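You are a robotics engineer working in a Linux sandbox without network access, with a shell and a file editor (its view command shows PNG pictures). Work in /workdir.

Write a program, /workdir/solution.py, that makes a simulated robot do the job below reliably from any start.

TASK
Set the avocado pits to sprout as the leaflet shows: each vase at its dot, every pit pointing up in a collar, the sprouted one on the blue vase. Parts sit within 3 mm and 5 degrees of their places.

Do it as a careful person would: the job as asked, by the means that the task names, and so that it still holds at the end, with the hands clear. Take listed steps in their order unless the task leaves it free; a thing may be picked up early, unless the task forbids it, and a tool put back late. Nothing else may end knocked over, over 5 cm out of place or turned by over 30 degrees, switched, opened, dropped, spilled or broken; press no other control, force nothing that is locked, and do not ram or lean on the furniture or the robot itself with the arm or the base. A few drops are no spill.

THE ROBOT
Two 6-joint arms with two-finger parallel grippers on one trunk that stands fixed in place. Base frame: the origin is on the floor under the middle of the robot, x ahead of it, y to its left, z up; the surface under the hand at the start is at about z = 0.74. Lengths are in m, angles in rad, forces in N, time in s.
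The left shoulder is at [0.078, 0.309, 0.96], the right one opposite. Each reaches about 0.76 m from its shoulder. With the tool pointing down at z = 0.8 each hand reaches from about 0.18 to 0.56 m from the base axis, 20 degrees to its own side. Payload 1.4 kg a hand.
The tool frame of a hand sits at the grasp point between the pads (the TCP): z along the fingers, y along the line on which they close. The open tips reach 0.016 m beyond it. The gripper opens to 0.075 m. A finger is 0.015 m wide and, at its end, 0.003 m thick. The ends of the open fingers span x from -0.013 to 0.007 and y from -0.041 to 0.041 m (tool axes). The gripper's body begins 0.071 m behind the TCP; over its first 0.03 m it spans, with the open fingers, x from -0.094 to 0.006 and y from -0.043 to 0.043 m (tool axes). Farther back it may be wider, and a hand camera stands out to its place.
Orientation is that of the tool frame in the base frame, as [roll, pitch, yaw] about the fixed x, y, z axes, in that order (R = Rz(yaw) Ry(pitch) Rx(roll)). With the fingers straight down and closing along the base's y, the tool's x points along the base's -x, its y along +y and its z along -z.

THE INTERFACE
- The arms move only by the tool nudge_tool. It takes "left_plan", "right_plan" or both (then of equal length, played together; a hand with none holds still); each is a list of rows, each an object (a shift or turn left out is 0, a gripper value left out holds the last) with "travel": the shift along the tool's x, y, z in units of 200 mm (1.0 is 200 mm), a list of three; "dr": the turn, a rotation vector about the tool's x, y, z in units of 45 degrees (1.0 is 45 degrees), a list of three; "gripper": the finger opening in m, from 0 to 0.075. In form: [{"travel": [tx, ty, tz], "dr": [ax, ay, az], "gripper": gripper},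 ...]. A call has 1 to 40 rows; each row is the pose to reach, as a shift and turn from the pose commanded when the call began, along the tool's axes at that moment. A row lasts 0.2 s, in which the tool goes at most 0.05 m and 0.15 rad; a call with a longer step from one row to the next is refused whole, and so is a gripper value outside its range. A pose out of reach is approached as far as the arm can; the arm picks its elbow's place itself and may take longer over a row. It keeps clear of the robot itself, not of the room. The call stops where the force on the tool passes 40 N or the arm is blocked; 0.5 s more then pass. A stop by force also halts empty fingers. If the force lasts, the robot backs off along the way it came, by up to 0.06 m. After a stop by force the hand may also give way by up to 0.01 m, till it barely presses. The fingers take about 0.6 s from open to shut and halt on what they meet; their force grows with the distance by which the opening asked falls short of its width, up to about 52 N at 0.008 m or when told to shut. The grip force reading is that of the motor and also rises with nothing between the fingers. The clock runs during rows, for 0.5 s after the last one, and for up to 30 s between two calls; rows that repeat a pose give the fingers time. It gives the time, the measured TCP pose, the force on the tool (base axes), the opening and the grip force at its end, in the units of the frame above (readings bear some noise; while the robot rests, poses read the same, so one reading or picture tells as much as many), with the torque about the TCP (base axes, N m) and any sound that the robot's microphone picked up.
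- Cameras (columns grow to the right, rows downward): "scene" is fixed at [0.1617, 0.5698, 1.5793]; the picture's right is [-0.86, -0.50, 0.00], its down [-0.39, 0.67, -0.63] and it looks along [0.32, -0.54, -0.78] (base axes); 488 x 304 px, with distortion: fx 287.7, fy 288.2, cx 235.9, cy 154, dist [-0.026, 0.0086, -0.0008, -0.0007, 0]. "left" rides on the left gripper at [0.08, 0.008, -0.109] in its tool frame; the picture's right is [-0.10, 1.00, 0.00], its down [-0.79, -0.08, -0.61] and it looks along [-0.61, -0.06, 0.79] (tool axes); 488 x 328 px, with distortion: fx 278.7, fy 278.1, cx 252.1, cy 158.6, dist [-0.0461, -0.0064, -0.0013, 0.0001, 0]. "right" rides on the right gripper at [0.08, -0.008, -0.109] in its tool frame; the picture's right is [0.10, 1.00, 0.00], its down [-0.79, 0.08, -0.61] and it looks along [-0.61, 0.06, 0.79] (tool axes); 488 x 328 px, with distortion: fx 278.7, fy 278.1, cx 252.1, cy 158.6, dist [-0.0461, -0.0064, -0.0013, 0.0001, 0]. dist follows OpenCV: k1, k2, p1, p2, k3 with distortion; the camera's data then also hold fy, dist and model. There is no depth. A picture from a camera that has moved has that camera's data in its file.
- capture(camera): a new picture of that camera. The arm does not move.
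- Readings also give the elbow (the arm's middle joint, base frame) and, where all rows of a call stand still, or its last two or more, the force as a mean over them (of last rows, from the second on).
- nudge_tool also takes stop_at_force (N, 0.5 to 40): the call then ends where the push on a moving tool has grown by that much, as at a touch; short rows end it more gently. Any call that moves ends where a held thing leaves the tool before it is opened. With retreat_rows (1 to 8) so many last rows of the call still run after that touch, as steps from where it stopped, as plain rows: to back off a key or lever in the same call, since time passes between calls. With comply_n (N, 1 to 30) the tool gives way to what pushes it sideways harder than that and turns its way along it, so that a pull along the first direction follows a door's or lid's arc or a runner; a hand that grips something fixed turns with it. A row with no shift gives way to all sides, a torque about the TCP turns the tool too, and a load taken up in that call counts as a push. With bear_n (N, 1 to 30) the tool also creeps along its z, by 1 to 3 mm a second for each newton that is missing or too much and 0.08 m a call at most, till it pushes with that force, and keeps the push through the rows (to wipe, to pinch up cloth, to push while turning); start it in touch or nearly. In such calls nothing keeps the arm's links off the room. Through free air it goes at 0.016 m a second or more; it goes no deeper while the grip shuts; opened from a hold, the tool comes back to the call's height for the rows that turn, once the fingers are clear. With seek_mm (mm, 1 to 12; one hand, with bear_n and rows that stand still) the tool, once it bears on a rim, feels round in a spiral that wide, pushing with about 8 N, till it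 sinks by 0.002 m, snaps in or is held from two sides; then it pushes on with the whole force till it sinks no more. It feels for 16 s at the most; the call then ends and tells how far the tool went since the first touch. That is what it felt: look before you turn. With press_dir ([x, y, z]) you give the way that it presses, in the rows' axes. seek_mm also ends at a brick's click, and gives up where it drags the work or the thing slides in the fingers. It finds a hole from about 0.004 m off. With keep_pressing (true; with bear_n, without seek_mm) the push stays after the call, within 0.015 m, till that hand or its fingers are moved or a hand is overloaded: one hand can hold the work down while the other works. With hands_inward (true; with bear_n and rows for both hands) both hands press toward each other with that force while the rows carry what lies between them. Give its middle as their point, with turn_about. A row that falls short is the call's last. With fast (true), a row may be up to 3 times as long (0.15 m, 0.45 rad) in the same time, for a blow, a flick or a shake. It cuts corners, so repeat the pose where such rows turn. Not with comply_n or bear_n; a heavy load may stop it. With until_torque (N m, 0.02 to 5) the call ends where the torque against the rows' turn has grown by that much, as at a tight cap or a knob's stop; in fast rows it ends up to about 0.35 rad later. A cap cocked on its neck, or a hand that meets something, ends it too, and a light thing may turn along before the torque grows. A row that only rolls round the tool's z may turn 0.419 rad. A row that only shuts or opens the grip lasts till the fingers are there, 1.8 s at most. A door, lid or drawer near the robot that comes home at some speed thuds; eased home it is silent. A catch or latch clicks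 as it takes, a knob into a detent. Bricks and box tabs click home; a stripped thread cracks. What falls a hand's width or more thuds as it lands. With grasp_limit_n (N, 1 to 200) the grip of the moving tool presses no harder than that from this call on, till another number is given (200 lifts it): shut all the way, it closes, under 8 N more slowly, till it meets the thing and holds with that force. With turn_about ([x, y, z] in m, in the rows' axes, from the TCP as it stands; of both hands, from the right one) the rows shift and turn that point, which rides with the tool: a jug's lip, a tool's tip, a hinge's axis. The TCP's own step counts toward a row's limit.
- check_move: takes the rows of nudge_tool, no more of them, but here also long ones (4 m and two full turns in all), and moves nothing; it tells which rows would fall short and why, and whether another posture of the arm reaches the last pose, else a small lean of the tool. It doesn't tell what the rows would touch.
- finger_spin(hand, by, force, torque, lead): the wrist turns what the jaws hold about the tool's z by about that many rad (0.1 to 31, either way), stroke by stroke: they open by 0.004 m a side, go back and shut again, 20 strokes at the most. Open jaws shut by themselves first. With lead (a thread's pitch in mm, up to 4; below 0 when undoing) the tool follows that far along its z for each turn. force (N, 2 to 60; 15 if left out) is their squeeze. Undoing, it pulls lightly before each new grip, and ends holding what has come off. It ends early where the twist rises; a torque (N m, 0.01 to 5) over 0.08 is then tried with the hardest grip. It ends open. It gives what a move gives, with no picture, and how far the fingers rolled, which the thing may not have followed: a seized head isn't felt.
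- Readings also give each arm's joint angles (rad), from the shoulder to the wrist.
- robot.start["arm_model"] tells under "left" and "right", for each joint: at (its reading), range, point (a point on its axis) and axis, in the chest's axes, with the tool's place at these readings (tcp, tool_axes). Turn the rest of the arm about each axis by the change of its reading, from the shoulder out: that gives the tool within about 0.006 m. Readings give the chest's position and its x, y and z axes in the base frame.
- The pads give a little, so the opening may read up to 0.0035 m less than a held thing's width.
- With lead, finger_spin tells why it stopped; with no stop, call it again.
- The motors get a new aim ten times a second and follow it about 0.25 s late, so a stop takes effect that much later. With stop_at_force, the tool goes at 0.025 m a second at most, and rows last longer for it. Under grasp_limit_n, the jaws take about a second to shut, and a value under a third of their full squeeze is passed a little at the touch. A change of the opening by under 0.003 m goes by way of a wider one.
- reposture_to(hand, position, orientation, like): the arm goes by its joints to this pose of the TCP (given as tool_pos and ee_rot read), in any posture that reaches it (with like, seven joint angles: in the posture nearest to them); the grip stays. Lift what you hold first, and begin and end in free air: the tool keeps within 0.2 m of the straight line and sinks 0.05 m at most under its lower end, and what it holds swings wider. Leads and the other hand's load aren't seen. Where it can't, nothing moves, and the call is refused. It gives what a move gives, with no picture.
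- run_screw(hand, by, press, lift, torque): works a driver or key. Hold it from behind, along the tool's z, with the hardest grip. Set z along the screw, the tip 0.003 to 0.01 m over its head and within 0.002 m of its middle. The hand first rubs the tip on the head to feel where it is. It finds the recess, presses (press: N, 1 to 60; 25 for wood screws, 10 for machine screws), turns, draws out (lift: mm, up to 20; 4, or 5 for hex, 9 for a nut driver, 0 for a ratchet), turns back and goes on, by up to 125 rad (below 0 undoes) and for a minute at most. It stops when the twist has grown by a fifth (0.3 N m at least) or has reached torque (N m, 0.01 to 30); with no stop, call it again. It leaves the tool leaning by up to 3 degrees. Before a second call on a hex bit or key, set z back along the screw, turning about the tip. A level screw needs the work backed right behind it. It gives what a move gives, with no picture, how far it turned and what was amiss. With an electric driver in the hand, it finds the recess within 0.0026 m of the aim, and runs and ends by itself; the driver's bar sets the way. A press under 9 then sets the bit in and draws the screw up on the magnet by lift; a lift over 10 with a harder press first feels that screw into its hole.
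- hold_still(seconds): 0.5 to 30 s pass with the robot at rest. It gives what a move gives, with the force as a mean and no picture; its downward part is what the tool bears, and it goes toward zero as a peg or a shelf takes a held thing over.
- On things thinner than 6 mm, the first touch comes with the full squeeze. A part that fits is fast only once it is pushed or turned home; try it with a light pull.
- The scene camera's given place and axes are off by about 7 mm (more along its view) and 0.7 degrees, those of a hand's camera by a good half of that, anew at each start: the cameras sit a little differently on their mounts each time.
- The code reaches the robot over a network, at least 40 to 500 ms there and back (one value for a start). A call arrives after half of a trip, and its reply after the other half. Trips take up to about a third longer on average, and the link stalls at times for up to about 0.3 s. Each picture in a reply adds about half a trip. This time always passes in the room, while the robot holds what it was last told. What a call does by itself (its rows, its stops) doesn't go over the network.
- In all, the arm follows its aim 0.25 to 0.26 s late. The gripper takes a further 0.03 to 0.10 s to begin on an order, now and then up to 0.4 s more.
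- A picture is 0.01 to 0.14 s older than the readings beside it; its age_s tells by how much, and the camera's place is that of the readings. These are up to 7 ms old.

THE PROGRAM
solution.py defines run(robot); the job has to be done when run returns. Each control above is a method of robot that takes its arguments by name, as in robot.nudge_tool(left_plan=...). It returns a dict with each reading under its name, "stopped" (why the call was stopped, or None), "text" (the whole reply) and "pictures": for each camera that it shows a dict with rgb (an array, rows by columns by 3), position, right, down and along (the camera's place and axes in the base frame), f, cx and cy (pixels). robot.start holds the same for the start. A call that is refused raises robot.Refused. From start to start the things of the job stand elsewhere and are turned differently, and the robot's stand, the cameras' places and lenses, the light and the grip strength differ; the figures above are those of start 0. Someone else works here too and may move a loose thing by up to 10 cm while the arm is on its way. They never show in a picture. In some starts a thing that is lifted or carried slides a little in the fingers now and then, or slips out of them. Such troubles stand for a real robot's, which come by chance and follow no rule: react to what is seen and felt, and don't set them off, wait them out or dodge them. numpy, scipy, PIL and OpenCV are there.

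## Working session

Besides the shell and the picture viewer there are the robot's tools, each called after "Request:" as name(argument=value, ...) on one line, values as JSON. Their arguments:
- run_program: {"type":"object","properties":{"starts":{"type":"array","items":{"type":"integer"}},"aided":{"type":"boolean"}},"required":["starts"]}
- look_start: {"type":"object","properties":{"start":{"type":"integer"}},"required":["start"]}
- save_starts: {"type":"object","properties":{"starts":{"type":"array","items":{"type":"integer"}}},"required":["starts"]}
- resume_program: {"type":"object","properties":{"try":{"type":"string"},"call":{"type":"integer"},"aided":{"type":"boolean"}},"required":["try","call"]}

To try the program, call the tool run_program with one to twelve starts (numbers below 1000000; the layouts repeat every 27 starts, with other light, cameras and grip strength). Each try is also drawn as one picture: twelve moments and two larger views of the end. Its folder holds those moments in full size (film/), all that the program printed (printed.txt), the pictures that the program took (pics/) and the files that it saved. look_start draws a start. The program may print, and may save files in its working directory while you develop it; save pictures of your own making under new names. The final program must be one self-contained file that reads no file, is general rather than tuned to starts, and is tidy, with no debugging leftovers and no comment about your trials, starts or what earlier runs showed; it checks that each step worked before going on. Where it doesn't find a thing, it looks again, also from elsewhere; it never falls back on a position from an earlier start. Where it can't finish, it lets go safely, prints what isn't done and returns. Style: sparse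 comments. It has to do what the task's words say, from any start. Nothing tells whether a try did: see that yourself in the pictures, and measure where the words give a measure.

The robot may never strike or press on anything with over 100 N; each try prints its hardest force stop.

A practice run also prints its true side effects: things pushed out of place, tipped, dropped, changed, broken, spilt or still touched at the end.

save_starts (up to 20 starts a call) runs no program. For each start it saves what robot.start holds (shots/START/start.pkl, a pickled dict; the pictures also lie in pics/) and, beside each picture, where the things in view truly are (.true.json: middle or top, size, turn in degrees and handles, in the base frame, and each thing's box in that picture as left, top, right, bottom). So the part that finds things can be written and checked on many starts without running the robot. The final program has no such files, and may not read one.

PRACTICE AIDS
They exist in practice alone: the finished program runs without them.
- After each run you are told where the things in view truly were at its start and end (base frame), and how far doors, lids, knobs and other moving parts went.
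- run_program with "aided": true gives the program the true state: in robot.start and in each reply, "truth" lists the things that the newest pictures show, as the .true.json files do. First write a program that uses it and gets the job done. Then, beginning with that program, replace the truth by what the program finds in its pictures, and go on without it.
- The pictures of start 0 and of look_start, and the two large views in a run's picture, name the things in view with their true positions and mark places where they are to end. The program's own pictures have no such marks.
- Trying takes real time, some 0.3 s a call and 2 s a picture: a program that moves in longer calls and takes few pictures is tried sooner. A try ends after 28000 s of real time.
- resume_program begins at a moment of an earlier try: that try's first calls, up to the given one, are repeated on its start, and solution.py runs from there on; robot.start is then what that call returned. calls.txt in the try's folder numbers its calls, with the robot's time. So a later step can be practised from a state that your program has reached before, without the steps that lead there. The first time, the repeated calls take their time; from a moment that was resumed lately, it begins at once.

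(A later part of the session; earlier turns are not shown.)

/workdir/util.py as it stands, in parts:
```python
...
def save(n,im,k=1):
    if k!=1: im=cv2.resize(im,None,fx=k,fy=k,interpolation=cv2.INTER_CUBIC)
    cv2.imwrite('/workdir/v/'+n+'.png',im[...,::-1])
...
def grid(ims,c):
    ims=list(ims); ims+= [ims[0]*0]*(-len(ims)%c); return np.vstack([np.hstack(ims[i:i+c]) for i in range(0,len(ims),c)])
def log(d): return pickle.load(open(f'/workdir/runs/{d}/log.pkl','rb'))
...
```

```bash
cd /workdir; cat runs/008_start1/printed.txt | cut -c1-420; python3 -c "
from util import *
from arm import *
cal,L=log('008_start1')
ims=[np.clip(255*(v.pic['rgb']/255.)**.7,0,255).astype(np.uint8)[::-1,::-1][70:,84:404] for t,v,_,_ in L if t.split()[-1] in('pre','shut','own','other')]
save('a',grid(ims,4),1.4)"
```

```text
[ 512.41   57.28 1548.12  543.02   55.86 1548.95]
above None lag [ 0.08 -0.21  0.08] tool [446.18 204.7  799.81] F [-0.3  0.2  0.5] w 0.0032 0.0
  err [-1.33  0.84  0.17]
  err [0.82 0.32 0.38]
  err [-0.46  0.52 -1.02]
0.5 [0.56 0.03 0.61];1 [0.68 0.37 0.62];1.5 [ 0.68  0.76 -0.48];2 [ 0.52  1.44 -0.27];3 [-0.29  2.46 -0.68];2 [ 0.2   1.58 -0.2 ];1 [ 0.05  0.89 -0.46];0 [-1.28 -0.15 -0.46];-1 [-0.8  -1.21 -0.96];-2 [-1.02 -2.05 -1.02];0 [-0.38 -0.72 -0.47];  err [-1.2   0.44 -0.84]
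  err [1.41 0.15 0.81]
  err [-0.23 -0.73  0.18]
touch stopped in row 7 (left hand): the force on the tool changed by as much as was asked; the commanded pose now lies on the row's line, as far along as the tool got lag [0. 0. 0.] tool [450.47 200.38 768.59] F [-0.4 -0.2  0.3] w 0.0032 0.0
clock: 107.7
left_tool_pos: [0.4468, 0.2029, 0.7681]
left_ee_rot: [3.123, -0.028, 2.927]
left_contact_force: [-0.4, -0.2, 0.3]
left_ft_torque: [-0.05,
stay None lag [ 0.   0.  -0.1] tool [450.47 200.38 768.54] F [-0.68 -0.04  0.04] w 0.0032 0.1
2mm None lag [0.  0.1 1.6] tool [450.47 200.43 768.38] F [-0.1 -0.4  3. ] w 0.0032 0.1
4mm None lag [-0.1  0.2  3.3] tool [450.46 200.47 767.8 ] F [-0.1 -0.4  5.7] w 0.0032 0.1
up None lag [-0.3 -0.1 -0.6] tool [450.08 199.35 863.99] F [-0.2 -0.9  0. ] w 0.0032 0.0
above None lag [-0.98 -0.15  0.5 ] tool [619.1  251.19 923.  ] F [2.6 0.1 0.5] w 0.0032 0.0
green None lag [-0.85 -0.16 -0.24] tool [381.42 267.69 800.13] F [-1.2  0.   1.2] w 0.0749 0.2
    green at [([0.378, 0.271, 0.797], 0)]
shut None lag [-1.05  0.34 -0.44] tool [381.31 268.24 799.99] F [-0.1   0.11  0.13] w 0.0461 16.9
    green shut [([0.378, 0.27, 0.797], 0)]
lift None lag [-1.95  0.14 -2.74] tool [380.03 267.7  847.35] F [-0.4  0.4 -1.5] w 0.0461 16.7
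    green lift [([0.377, 0.27, 0.844], 1)]
    green own [([0.416, 0.102, 0.935], 1)]
    green other [([0.416, 0.102, 0.935], 1)]
down None lag [-2.58  0.61 -1.42] tool [383.11 269.25 800.23] F [-0.1  0.5  0.8] w 0.046 17.0
    green down [([0.38, 0.272, 0.797], 1)]
    green left [([0.38, 0.271, 0.797], 0)]
collar None lag [-1.1  -0.27 -0.22] tool [446.98  35.54 771.82] F [-0.2  0.4  0.5] w 0.0749 0.0
    collar at [([0.383, 0.157, 0.765], 0), ([0.446, 0.038, 0.765], 0), ([0.34, -0.048, 0.754], 4)]
shut None lag [-1.   -0.17 -1.02] tool [447.34  35.56 771.08] F [-0.29  0.39  0.26] w 0.0532 13.9
    collar shut [([0.383, 0.157, 0.765], 0), ([0.446, 0.037, 0.765], 0), ([0.34, -0.048, 0.754], 4)]
lift None lag [-1.1  -0.77 -0.82] tool [447.01  34.3  821.25] F [-0.2  0.8 -0.8] w 0.0532 13.4
    collar lift [([0.383, 0.157, 0.765], 0), ([0.446, 0.037, 0.815], 0), ([0.34, -0.048, 0.754], 4)]
    collar own [([0.383, 0.157, 0.765], 0), ([0.417, 0.101, 0.932], 0), ([0.34, -0.048, 0.754], 4)]
    collar other [([0.383, 0.157, 0.765], 0), ([0.417, 0.101, 0.933], 0), ([0.34, -0.048, 0.754], 4)]
down None lag [-1.93  0.2  -0.2 ] tool [448.7   35.3  772.32] F [-2.1  0.7  0.3] w 0.0532 14.2
    collar down [([0.383, 0.157, 0.765], 0), ([0.447, 0.037, 0.766], 0), ([0.34, -0.048, 0.754], 4)]
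    collar left [([0.383, 0.157, 0.765], 0), ([0.447, 0.037, 0.765], 0), ([0.34, -0.048, 0.754], 4)]
plain None lag [ 0.24 -2.26 -0.54] tool [ 503.38 -218.41  775.01] F [0.1 0.3 0.7] w 0.0748 0.0
    plain at [([0.426, -0.148, 0.781], 1), ([0.505, -0.214, 0.781], 1)]
shut None lag [ 0.44 -2.86 -1.44] tool [ 503.64 -219.4   774.32] F [ 0.06 -0.01  0.09] w 0.0342 12.0
    plain shut [([0.426, -0.148, 0.781], 1), ([0.504, -0.213, 0.782], 3)]
lift None lag [-0.56 -2.76 -2.64] tool [ 502.27 -218.45  822.94] F [-0.2 -0.9 -1.8] w 0.0342 12.3
    plain lift [([0.426, -0.148, 0.781], 1), ([0.503, -0.213, 0.83], 3)]
    plain own [([0.426, -0.148, 0.781], 1), ([0.421, -0.098, 0.945], 3)]
    plain other [([0.426, -0.148, 0.781], 1), ([0.421, -0.097, 0.945], 3)]
down None lag [ 4.26 -2.38  6.11] tool [ 506.22 -218.49  778.59] F [-6.5  0.6 14.3] w 0.0338 11.6
    plain down [([0.426, -0.148, 0.781], 1), ([0.507, -0.21, 0.788], 3)]
    plain left [([0.426, -0.148, 0.781], 1), ([0.504, -0.214, 0.781], 13)]
sprouted None lag [ 0.95 -2.49 -1.45] tool [ 587.35 -155.91  775.67] F [-1.9 -0.5  0.6] w 0.075 0.0
    sprouted at [([0.587, -0.15, 0.801], 1)]
shut None lag [ 0.35 -2.49 -2.85] tool [ 586.59 -155.39  774.46] F [ 0.14  0.21 -0.14] w 0.0342 6.3
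    sprouted shut [([0.586, -0.15, 0.802], 1)]
lift None lag [-0.05 -3.89 -3.55] tool [ 586.08 -156.82  823.51] F [ 0.3  0.3 -0.4] w 0.0342 6.6
    sprouted lift [([0.585, -0.15, 0.851], 1)]
    sprouted own [([0.421, -0.098, 0.965], 1)]
    sprouted other [([0.42, -0.098, 0.965], 1)]
down None lag [-0.14 -3.16 -0.84] tool [ 586.54 -155.93  774.37] F [-1.7  0.1 -0.7] w 0.034 6.0
    sprouted down [([0.585, -0.149, 0.802], 1)]
    sprouted left [([0.588, -0.152, 0.801], 6)]
```

View /workdir/v/a.png

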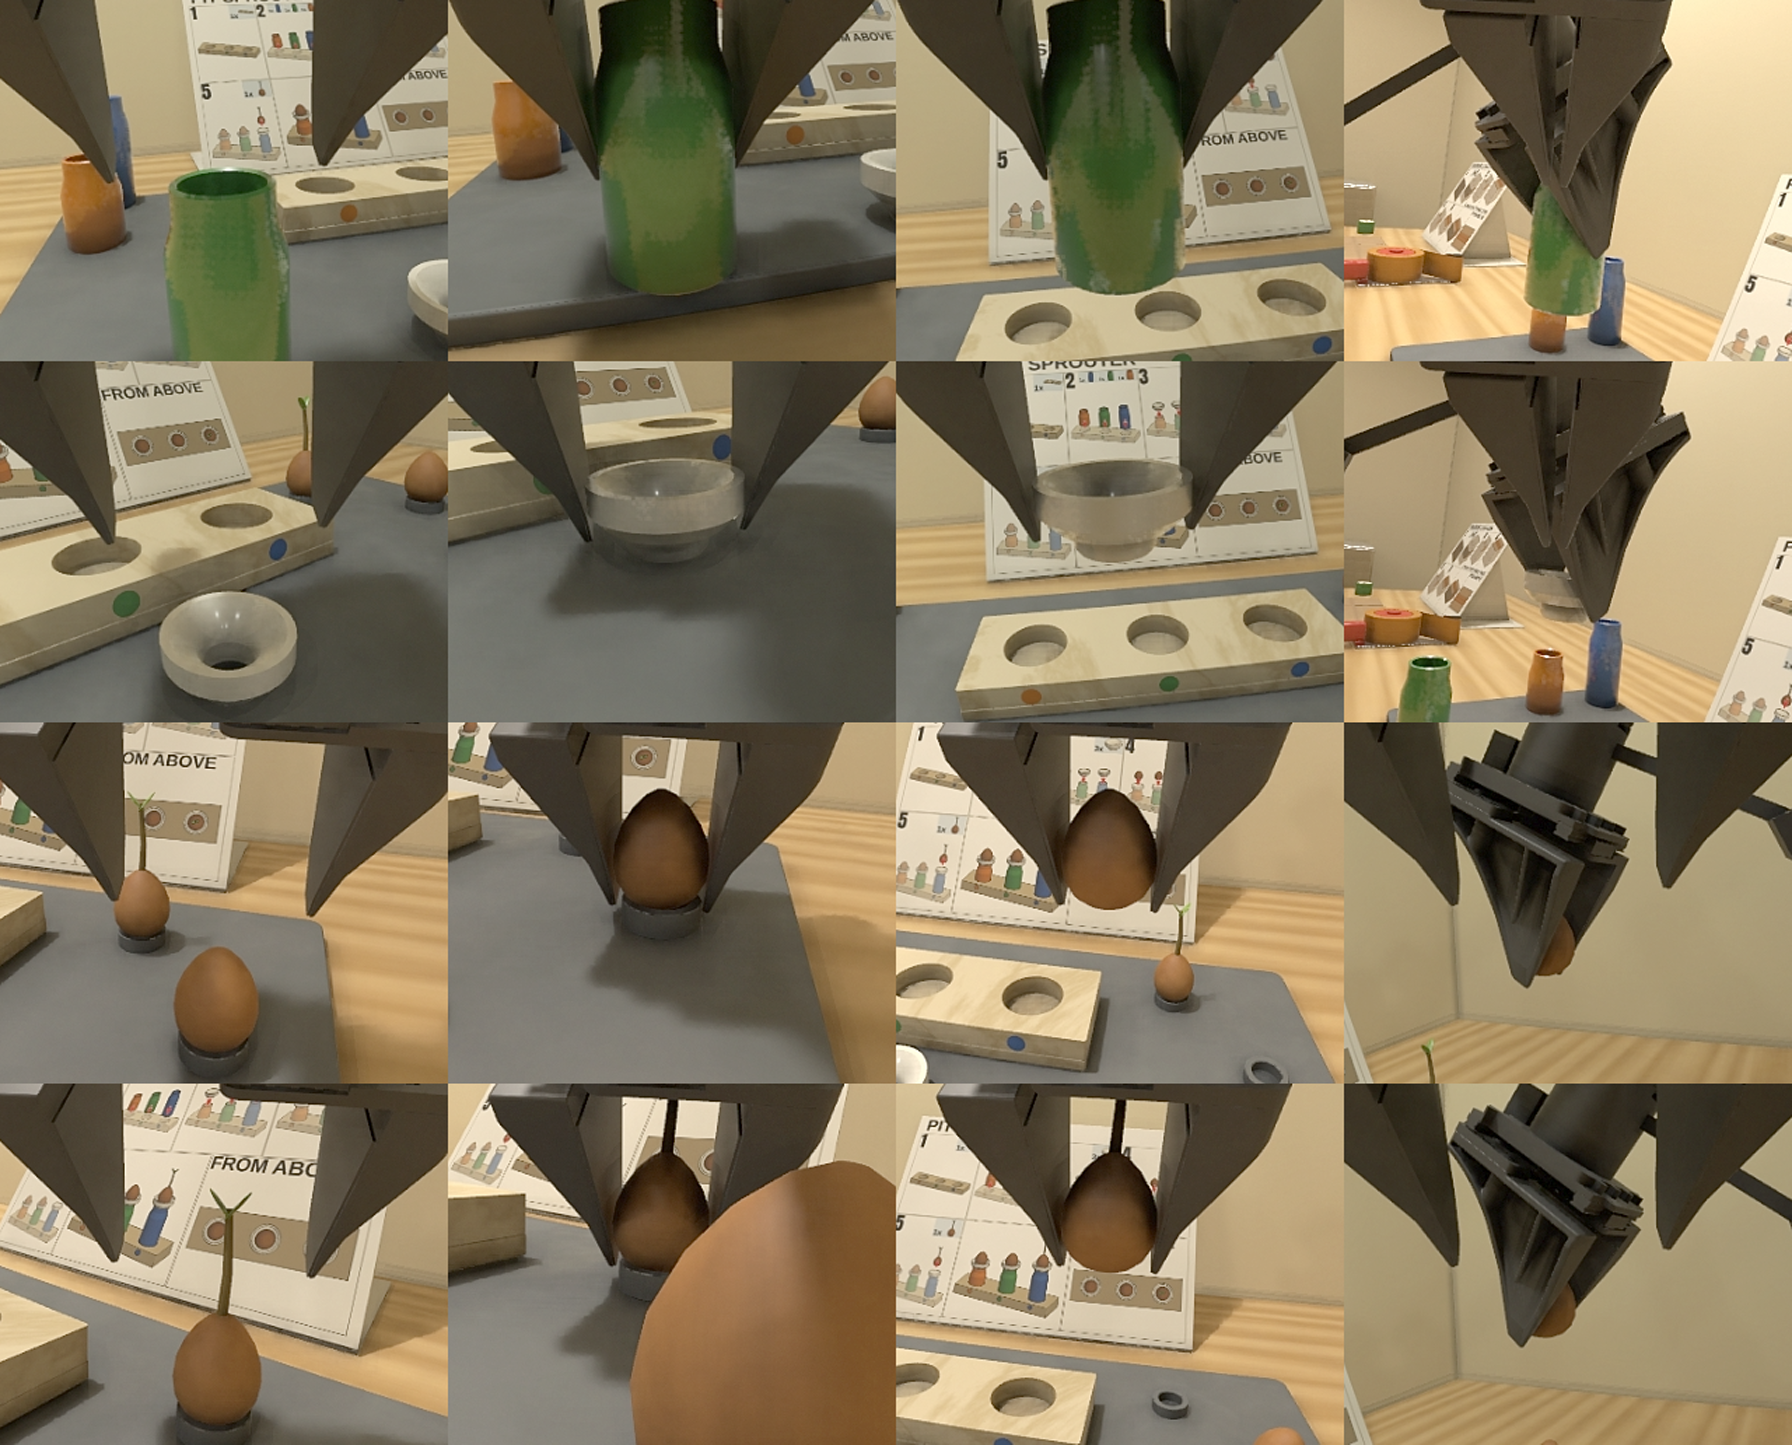

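```bash
cd /workdir; ls; ls src runs; wc -l src/*.py
```

```text
an1.pkl
an1.py
an2.pkl
an2.py
an3.py
an4.py
an5.py
an6.py
an7.py
pics
runs
shots
solution.py
src
start0
truths.txt
util.py
v
runs:
003_start16
004_start1
005_start1
006_start1
007_start0
007_start13
007_start16
007_start19
007_start20
007_start21
007_start24
007_start3
007_start6
007_start8
008_start1

src:
__pycache__
arm.py
bot0.py
calib.py
exp.py
kin.py
shapes.py
vision.py
  100 src/arm.py
   31 src/bot0.py
   98 src/calib.py
   33 src/exp.py
  111 src/kin.py
  151 src/shapes.py
  200 src/vision.py
  724 total
```

```bash
cd /workdir; cat src/kin.py src/vision.py
```

```text
import numpy as np
from scipy.spatial.transform import Rotation

HANDS = ('left', 'right')
SIDE = {'left': 1.0, 'right': -1.0}
UP = np.array([0.0, 0.0, 1.0])
WRIST_TO_TCP = np.array([0.044, 0.0, 0.1663])
UPPER, FORE, FORE_BEND, LINK = 0.264, np.hypot(0.06, 0.245), np.arctan2(0.06, 0.245), 0.074
Q_LOW = np.array([-2.5, -1.5, FORE_BEND, -1.536, -1.536, -2.059])
Q_HIGH = np.array([2.5, 2.05, 3.05, 1.536, 1.536, 2.059])


def unit(v):
    v = np.asarray(v, float)
    return v / (np.linalg.norm(v, axis=-1, keepdims=True) + 1e-12)


def rot(v):
    return Rotation.from_rotvec(np.asarray(v, float)).as_matrix()


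def rotvec(R):
    return Rotation.from_matrix(R).as_rotvec()


def pose(R, p):
    T = np.eye(4)
    T[:3, :3], T[:3, 3] = R, p
    return T


def inv(T):
    return pose(T[:3, :3].T, -T[:3, :3].T @ T[:3, 3])


def apply(T, pts):
    return np.asarray(pts, float) @ T[:3, :3].T + T[:3, 3]


def shifted(T, d):
    return pose(T[:3, :3], T[:3, 3] + d)


def rx(a):
    c, s = np.cos(a), np.sin(a)
    return np.array([[1, 0, 0], [0, c, -s], [0, s, c]])


def ry(a):
    c, s = np.cos(a), np.sin(a)
    return np.array([[c, 0, s], [0, 1, 0], [-s, 0, c]])


def rz(a):
    c, s = np.cos(a), np.sin(a)
    return np.array([[c, -s, 0], [s, c, 0], [0, 0, 1]])


def arm_base(hand):
    return np.array([0.06, 0.3 * SIDE[hand], 0.96])


def joints_of(hand, read):
    """The six joint angles in a convention that is the same for both arms."""
    s = -SIDE[hand]
    return np.array([s * read[0], read[1], read[3], read[4], s * (read[5] - np.pi / 2), s * read[6]])


def chain(hand, q):
    """Joint points, joint axes and the tool pose."""
    R0 = rz(q[0])
    base = arm_base(hand)
    shoulder = base + R0 @ [0.02, 0, 0]
    elbow = shoulder + R0 @ ry(q[1]) @ [0, 0, UPPER]
    knuckle = elbow + R0 @ ry(q[1] + q[2]) @ [-0.06, 0, 0.245]
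    R4 = R0 @ ry(q[1] + q[2] + q[3])
    wrist = knuckle + R4[:, 2] * LINK
    R = R4 @ rx(q[4]) @ rz(q[5])
    points = np.array([base, shoulder, elbow, knuckle, wrist, wrist])
    axes = np.array([UP, R0[:, 1], R0[:, 1], R0[:, 1], R4[:, 0], R[:, 2]])
    return points, axes, pose(R, wrist + R @ WRIST_TO_TCP)


def fk(hand, q):
    return chain(hand, q)[2]


def ik(hand, T):
    """Elbow-up joint angles for a tool pose, or None."""
    R = T[:3, :3]
    w = T[:3, 3] - R @ WRIST_TO_TCP - arm_base(hand)
    q0 = np.arctan2(w[1], w[0])
    M = rz(-q0) @ R
    q4 = -np.arcsin(np.clip(M[1, 2], -1, 1))
    pitch = np.arctan2(M[0, 2], M[2, 2]) % (2 * np.pi)
    q5 = np.arctan2(M[1, 0], M[1, 1])
    r = np.hypot(w[0], w[1]) - 0.02 - LINK * np.sin(pitch)
    z = w[2] - LINK * np.cos(pitch)
    c = (r * r + z * z - UPPER ** 2 - FORE ** 2) / (2 * UPPER * FORE)
    if abs(c) > 1:
        return None
    bend = np.arccos(c)
    q1 = np.arctan2(r, z) - np.arctan2(FORE * np.sin(bend), UPPER + FORE * c)
    q2 = bend + FORE_BEND
    q = np.array([q0, q1, q2, pitch - q1 - q2, q4, q5])
    return q if np.all(q >= Q_LOW) and np.all(q <= Q_HIGH) else None


def tool_axes(heading, lean, roll=0.0):
    """Tool orientation that leans from straight down toward a heading, then rolls about the fingers."""
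    return rz(heading) @ ry(np.pi - lean) @ rz(roll)
import cv2
from scipy.ndimage import gaussian_filter1d
from kin import *

RNG = np.random.default_rng(0)


def twist(x, centre=(0, 0, 0)):
    """The rigid motion that turns by x[:3] about a centre and shifts by x[3:]."""
    R = rot(x[:3])
    return pose(R, centre - R @ centre + x[3:])


def camera_pose(pic):
    u, _, vt = np.linalg.svd(np.array([pic['right'], pic['down'], pic['along']], float).T)
    return pose(u @ vt, pic['position'])


class View:
    """A picture with its camera's pose, and the depth of the gripper where that hides the scene."""

    def __init__(self, pic, C):
        self.C = C
        self.focal = np.array([pic['f'], pic.get('fy', pic['f'])])
        self.middle = np.array([pic['cx'], pic['cy']])
        self.dist = np.array(pic.get('dist', np.zeros(5)), float)
        self.rgb = cv2.GaussianBlur(np.asarray(pic['rgb'], np.float32), (0, 0), 0.7)
        self.size = np.array(self.rgb.shape[1::-1])
        self.near = np.full(self.rgb.shape[:2], np.inf, np.float32)
        self.tints = None

    def local_to_pixel(self, X):
        xy = X[..., :2] / np.maximum(X[..., 2:], 1e-3)
        x, y = xy[..., 0], xy[..., 1]
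        k1, k2, p1, p2, _ = self.dist
        r = np.minimum(x * x + y * y, 2.0)
        d = 1 + k1 * r + k2 * r * r
        bent = [x * d + 2 * p1 * x * y + p2 * (r + 2 * x * x), y * d + p1 * (r + 2 * y * y) + 2 * p2 * x * y]
        return np.stack(bent, -1) * self.focal + self.middle

    def local(self, P):
        return (np.asarray(P) - self.C[:3, 3]) @ self.C[:3, :3]

    def project(self, P):
        return self.local_to_pixel(self.local(P))

    def ray(self, uv):
        X = np.append((np.asarray(uv) - self.middle) / self.focal, 1.0)
        for _ in range(4):
            X[:2] += (uv - self.local_to_pixel(X)) / self.focal
        return unit(self.C[:3, :3] @ X)

    def sample(self, image, uv):
        uv = np.asarray(uv, np.float32)
        flat = uv.ndim == 2
        out = cv2.remap(image, uv[:, None] if flat else uv, None, cv2.INTER_LINEAR, borderMode=cv2.BORDER_REPLICATE)
        return out[:, 0] if flat else out

    def shows(self, P, border=2):
        X = self.local(P)
        uv = self.local_to_pixel(X)
        inside = (X[..., 2] > 0.03) & np.all((uv >= border) & (uv <= self.size - 1 - border), -1)
        ij = np.clip(np.round(uv), 0, self.size - 1).astype(int)
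        return inside & (X[..., 2] < self.near[ij[..., 1], ij[..., 0]])

    def hide(self, X):
        """Marks the surface through these points, given in the camera's frame, as hiding what is behind it."""
        ij = np.round(self.local_to_pixel(X)).astype(int)
        ok = (X[:, 2] > 0.02) & np.all((ij >= 0) & (ij < self.size), 1)
        self.near[:] = np.inf
        np.minimum.at(self.near, (ij[ok, 1], ij[ok, 0]), X[ok, 2])
        self.near = cv2.erode(self.near, np.ones((7, 7), np.uint8))


class Edges:
    """Points on a model's edges, each with the line across which its edge is sought in a view.

    P are the points, tangent the edges' directions. shade is +1 where the picture should get brighter toward
    `outward`, -1 where darker and 0 where unknown; tint weighs a colour map that should end at the edge.
    """

    def __init__(self, view, P, tangent, outward, shade=0.0, tint=0.0, colour=None):
        keep = view.shows(P)
        self.view, self.colour, self.P = view, colour, P[keep]
        self.shade = np.broadcast_to(shade, len(P))[keep]
        self.tint = np.broadcast_to(tint, len(P))[keep]
        self.uv = view.project(self.P)
        flow = np.stack([view.project(self.P + 1e-5 * e) - self.uv for e in np.eye(3)], -1) / 1e-5
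        along = unit(np.einsum('nij,nj->ni', flow, tangent[keep]))
        normal = np.stack([-along[:, 1], along[:, 0]], 1)
        pull = np.einsum('ni,nij->nj', normal, flow)
        sign = np.where(np.sum(pull * outward[keep], 1) < 0, -1.0, 1.0)[:, None]
        self.along, self.normal, self.pull = along, normal * sign, pull * sign
        self.J = None

    def moved_about(self, centre):
        """Pixels that each edge moves for a twist about the centre."""
        return np.hstack([np.cross(self.P - centre, self.pull), self.pull])

    def profiles(self, offsets):
        """Edge contrast, and the merit of an edge, at each offset along each line."""
        def read(image, across, aside=0.0):
            at = self.uv[:, None] + (offsets + across)[:, None] * self.normal[:, None] + aside * self.along[:, None]
            return self.view.sample(image, at)

        a, b, c, d = [read(self.view.rgb, i, j) for i in (-0.7, 0.7) for j in (-0.7, 0.7)]
        step, skew = (c + d - a - b) / 2, (b + d - a - c) / 2
        contrast = np.linalg.norm(step, axis=2)
        light = np.linalg.norm(a + b + c + d, axis=2) / 4 + 40
        merit = np.maximum(contrast - np.linalg.norm(skew, axis=2) - 1, 0) / light
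        merit = merit ** 2 / (merit ** 2 + 0.04 ** 2) * (1 + np.minimum(merit, 0.3)) / 1.3
        merit[step.sum(2) * self.shade[:, None] < 0] = 0
        if self.colour is not None:
            drop = read(self.colour, -2.0) - read(self.colour, 2.5)
            merit *= 1 + self.tint[:, None] * (drop - 0.3)
        return contrast, merit


def coarse_search(edges, cov, gap):
    """The step, within the Gaussian (gap, cov), that lays the edges best on the picture's."""
    J = np.vstack([e.J for e in edges])
    L = np.linalg.cholesky(cov)
    _, strength, basis = np.linalg.svd(J @ L / np.sqrt(len(J)), full_matrices=False)
    L = L @ basis[strength > 0.25].T
    A, start = J @ L, J @ gap
    spread = np.sqrt(np.mean(np.sum(A * A, 1)))
    if spread < 0.7:
        return gap
    reach = int(min(3.5 * spread + 4, 60))
    table = np.vstack([e.profiles(np.arange(-reach, reach + 1.0))[1] for e in edges])
    table -= np.median(table, axis=1, keepdims=True)
    rows = np.arange(len(J)) * table.shape[1]
    mean, root = np.zeros(A.shape[1]), 1.3 * np.eye(A.shape[1])
    for _ in range(9):
        blur = max(0.25 * np.sqrt(np.mean(np.sum((A @ root) ** 2, 1))), 0.7)
        soft = gaussian_filter1d(table, blur, axis=1, mode='constant').ravel() * np.sqrt(blur)
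        Z = mean + RNG.standard_normal((1200, len(mean))) @ root.T
        at = np.clip(Z @ A.T + start + reach + 0.5, 0, 2 * reach).astype(int)
        score = soft[at + rows].mean(1) - 0.002 * np.sum(Z * Z, 1)
        best = Z[np.argsort(-score)[:50]]
        mean = best[:25].mean(0)
        root = np.linalg.cholesky(1.3 * np.cov(best.T).reshape(len(mean), -1) + 1e-9 * np.eye(len(mean)))
    return gap + L @ mean


def nearest_edges(e, window):
    """For each line the offset of the best edge near it, and that edge's merit."""
    offsets = np.arange(-2 * window - 0.5, 2 * window + 0.6, 0.5)
    contrast, merit = e.profiles(offsets)
    before, here, after = contrast[:, :-2], contrast[:, 1:-1], contrast[:, 2:]
    merit = merit[:, 1:-1] * ((here >= before) & (here > after))
    k = np.argmax(merit * np.exp(-0.5 * (offsets[1:-1] / window) ** 2), 1)
    pick = np.arange(len(k)), k
    shift = 0.25 * (before[pick] - after[pick]) / np.minimum(before[pick] - 2 * here[pick] + after[pick], -1e-6)
    return offsets[k + 1] + np.clip(shift, -0.5, 0.5), np.minimum(merit[pick], 1)


class Fit:
    """Fits the parameters x of a model, known as a Gaussian, to pictures. model(x) gives a list of Edges."""

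    def __init__(self, model, prior, cov, search=True):
        self.x, self.cov, self.support, self.count = prior.copy(), cov, 0.0, 0
        info = np.linalg.inv(cov)
        for stage, window in enumerate([None, 2.5, 1.5, 1.0, 1.0][0 if search else 1:]):
            edges = [e for e in model(self.x) if len(e.P)]
            self.count = sum(len(e.P) for e in edges)
            if self.count < 12:
                self.support = 0.0
                return
            if window is None:
                self.x = self.x + coarse_search(edges, cov, prior - self.x)
                continue
            J = np.vstack([e.J for e in edges])
            offset, merit = np.hstack([nearest_edges(e, window) for e in edges])
            step = np.zeros(len(prior))
            for _ in range(4):
                miss = offset - J @ step
                weight = merit / (1 + (miss / (0.45 * window)) ** 2) ** 2 / 0.6 ** 2
                H = info + J.T @ (J * weight[:, None])
                step = np.linalg.solve(H, J.T @ (weight * offset) + info @ (prior - self.x))
            self.x, self.cov = self.x + step, np.linalg.inv(H)
            agree = np.minimum(merit / 0.5, 1) * np.exp(-0.5 * ((offset - J @ step) / 0.7) ** 2)
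            self.support = float(agree.mean())
            self.edges, self.agree, self.miss = edges, agree, offset - J @ step


def polyline(points, spacing):
    """Points and tangents along a chain of straight pieces."""
    P, tangent = [], []
    for a, b in zip(np.asarray(points, float)[:-1], np.asarray(points, float)[1:]):
        n = max(int(round(np.linalg.norm(b - a) / spacing)), 1)
        P.append(a + (b - a) * (np.arange(n)[:, None] + 0.5) / n)
        tangent.append(np.tile(unit(b - a), (n, 1)))
    return np.vstack(P), np.vstack(tangent)


def circle(n):
    """Radial and tangent directions round the z axis."""
    a = (np.arange(n) + 0.5) * 2 * np.pi / n
    return np.c_[np.cos(a), np.sin(a), 0 * a], np.c_[-np.sin(a), np.cos(a), 0 * a]
```

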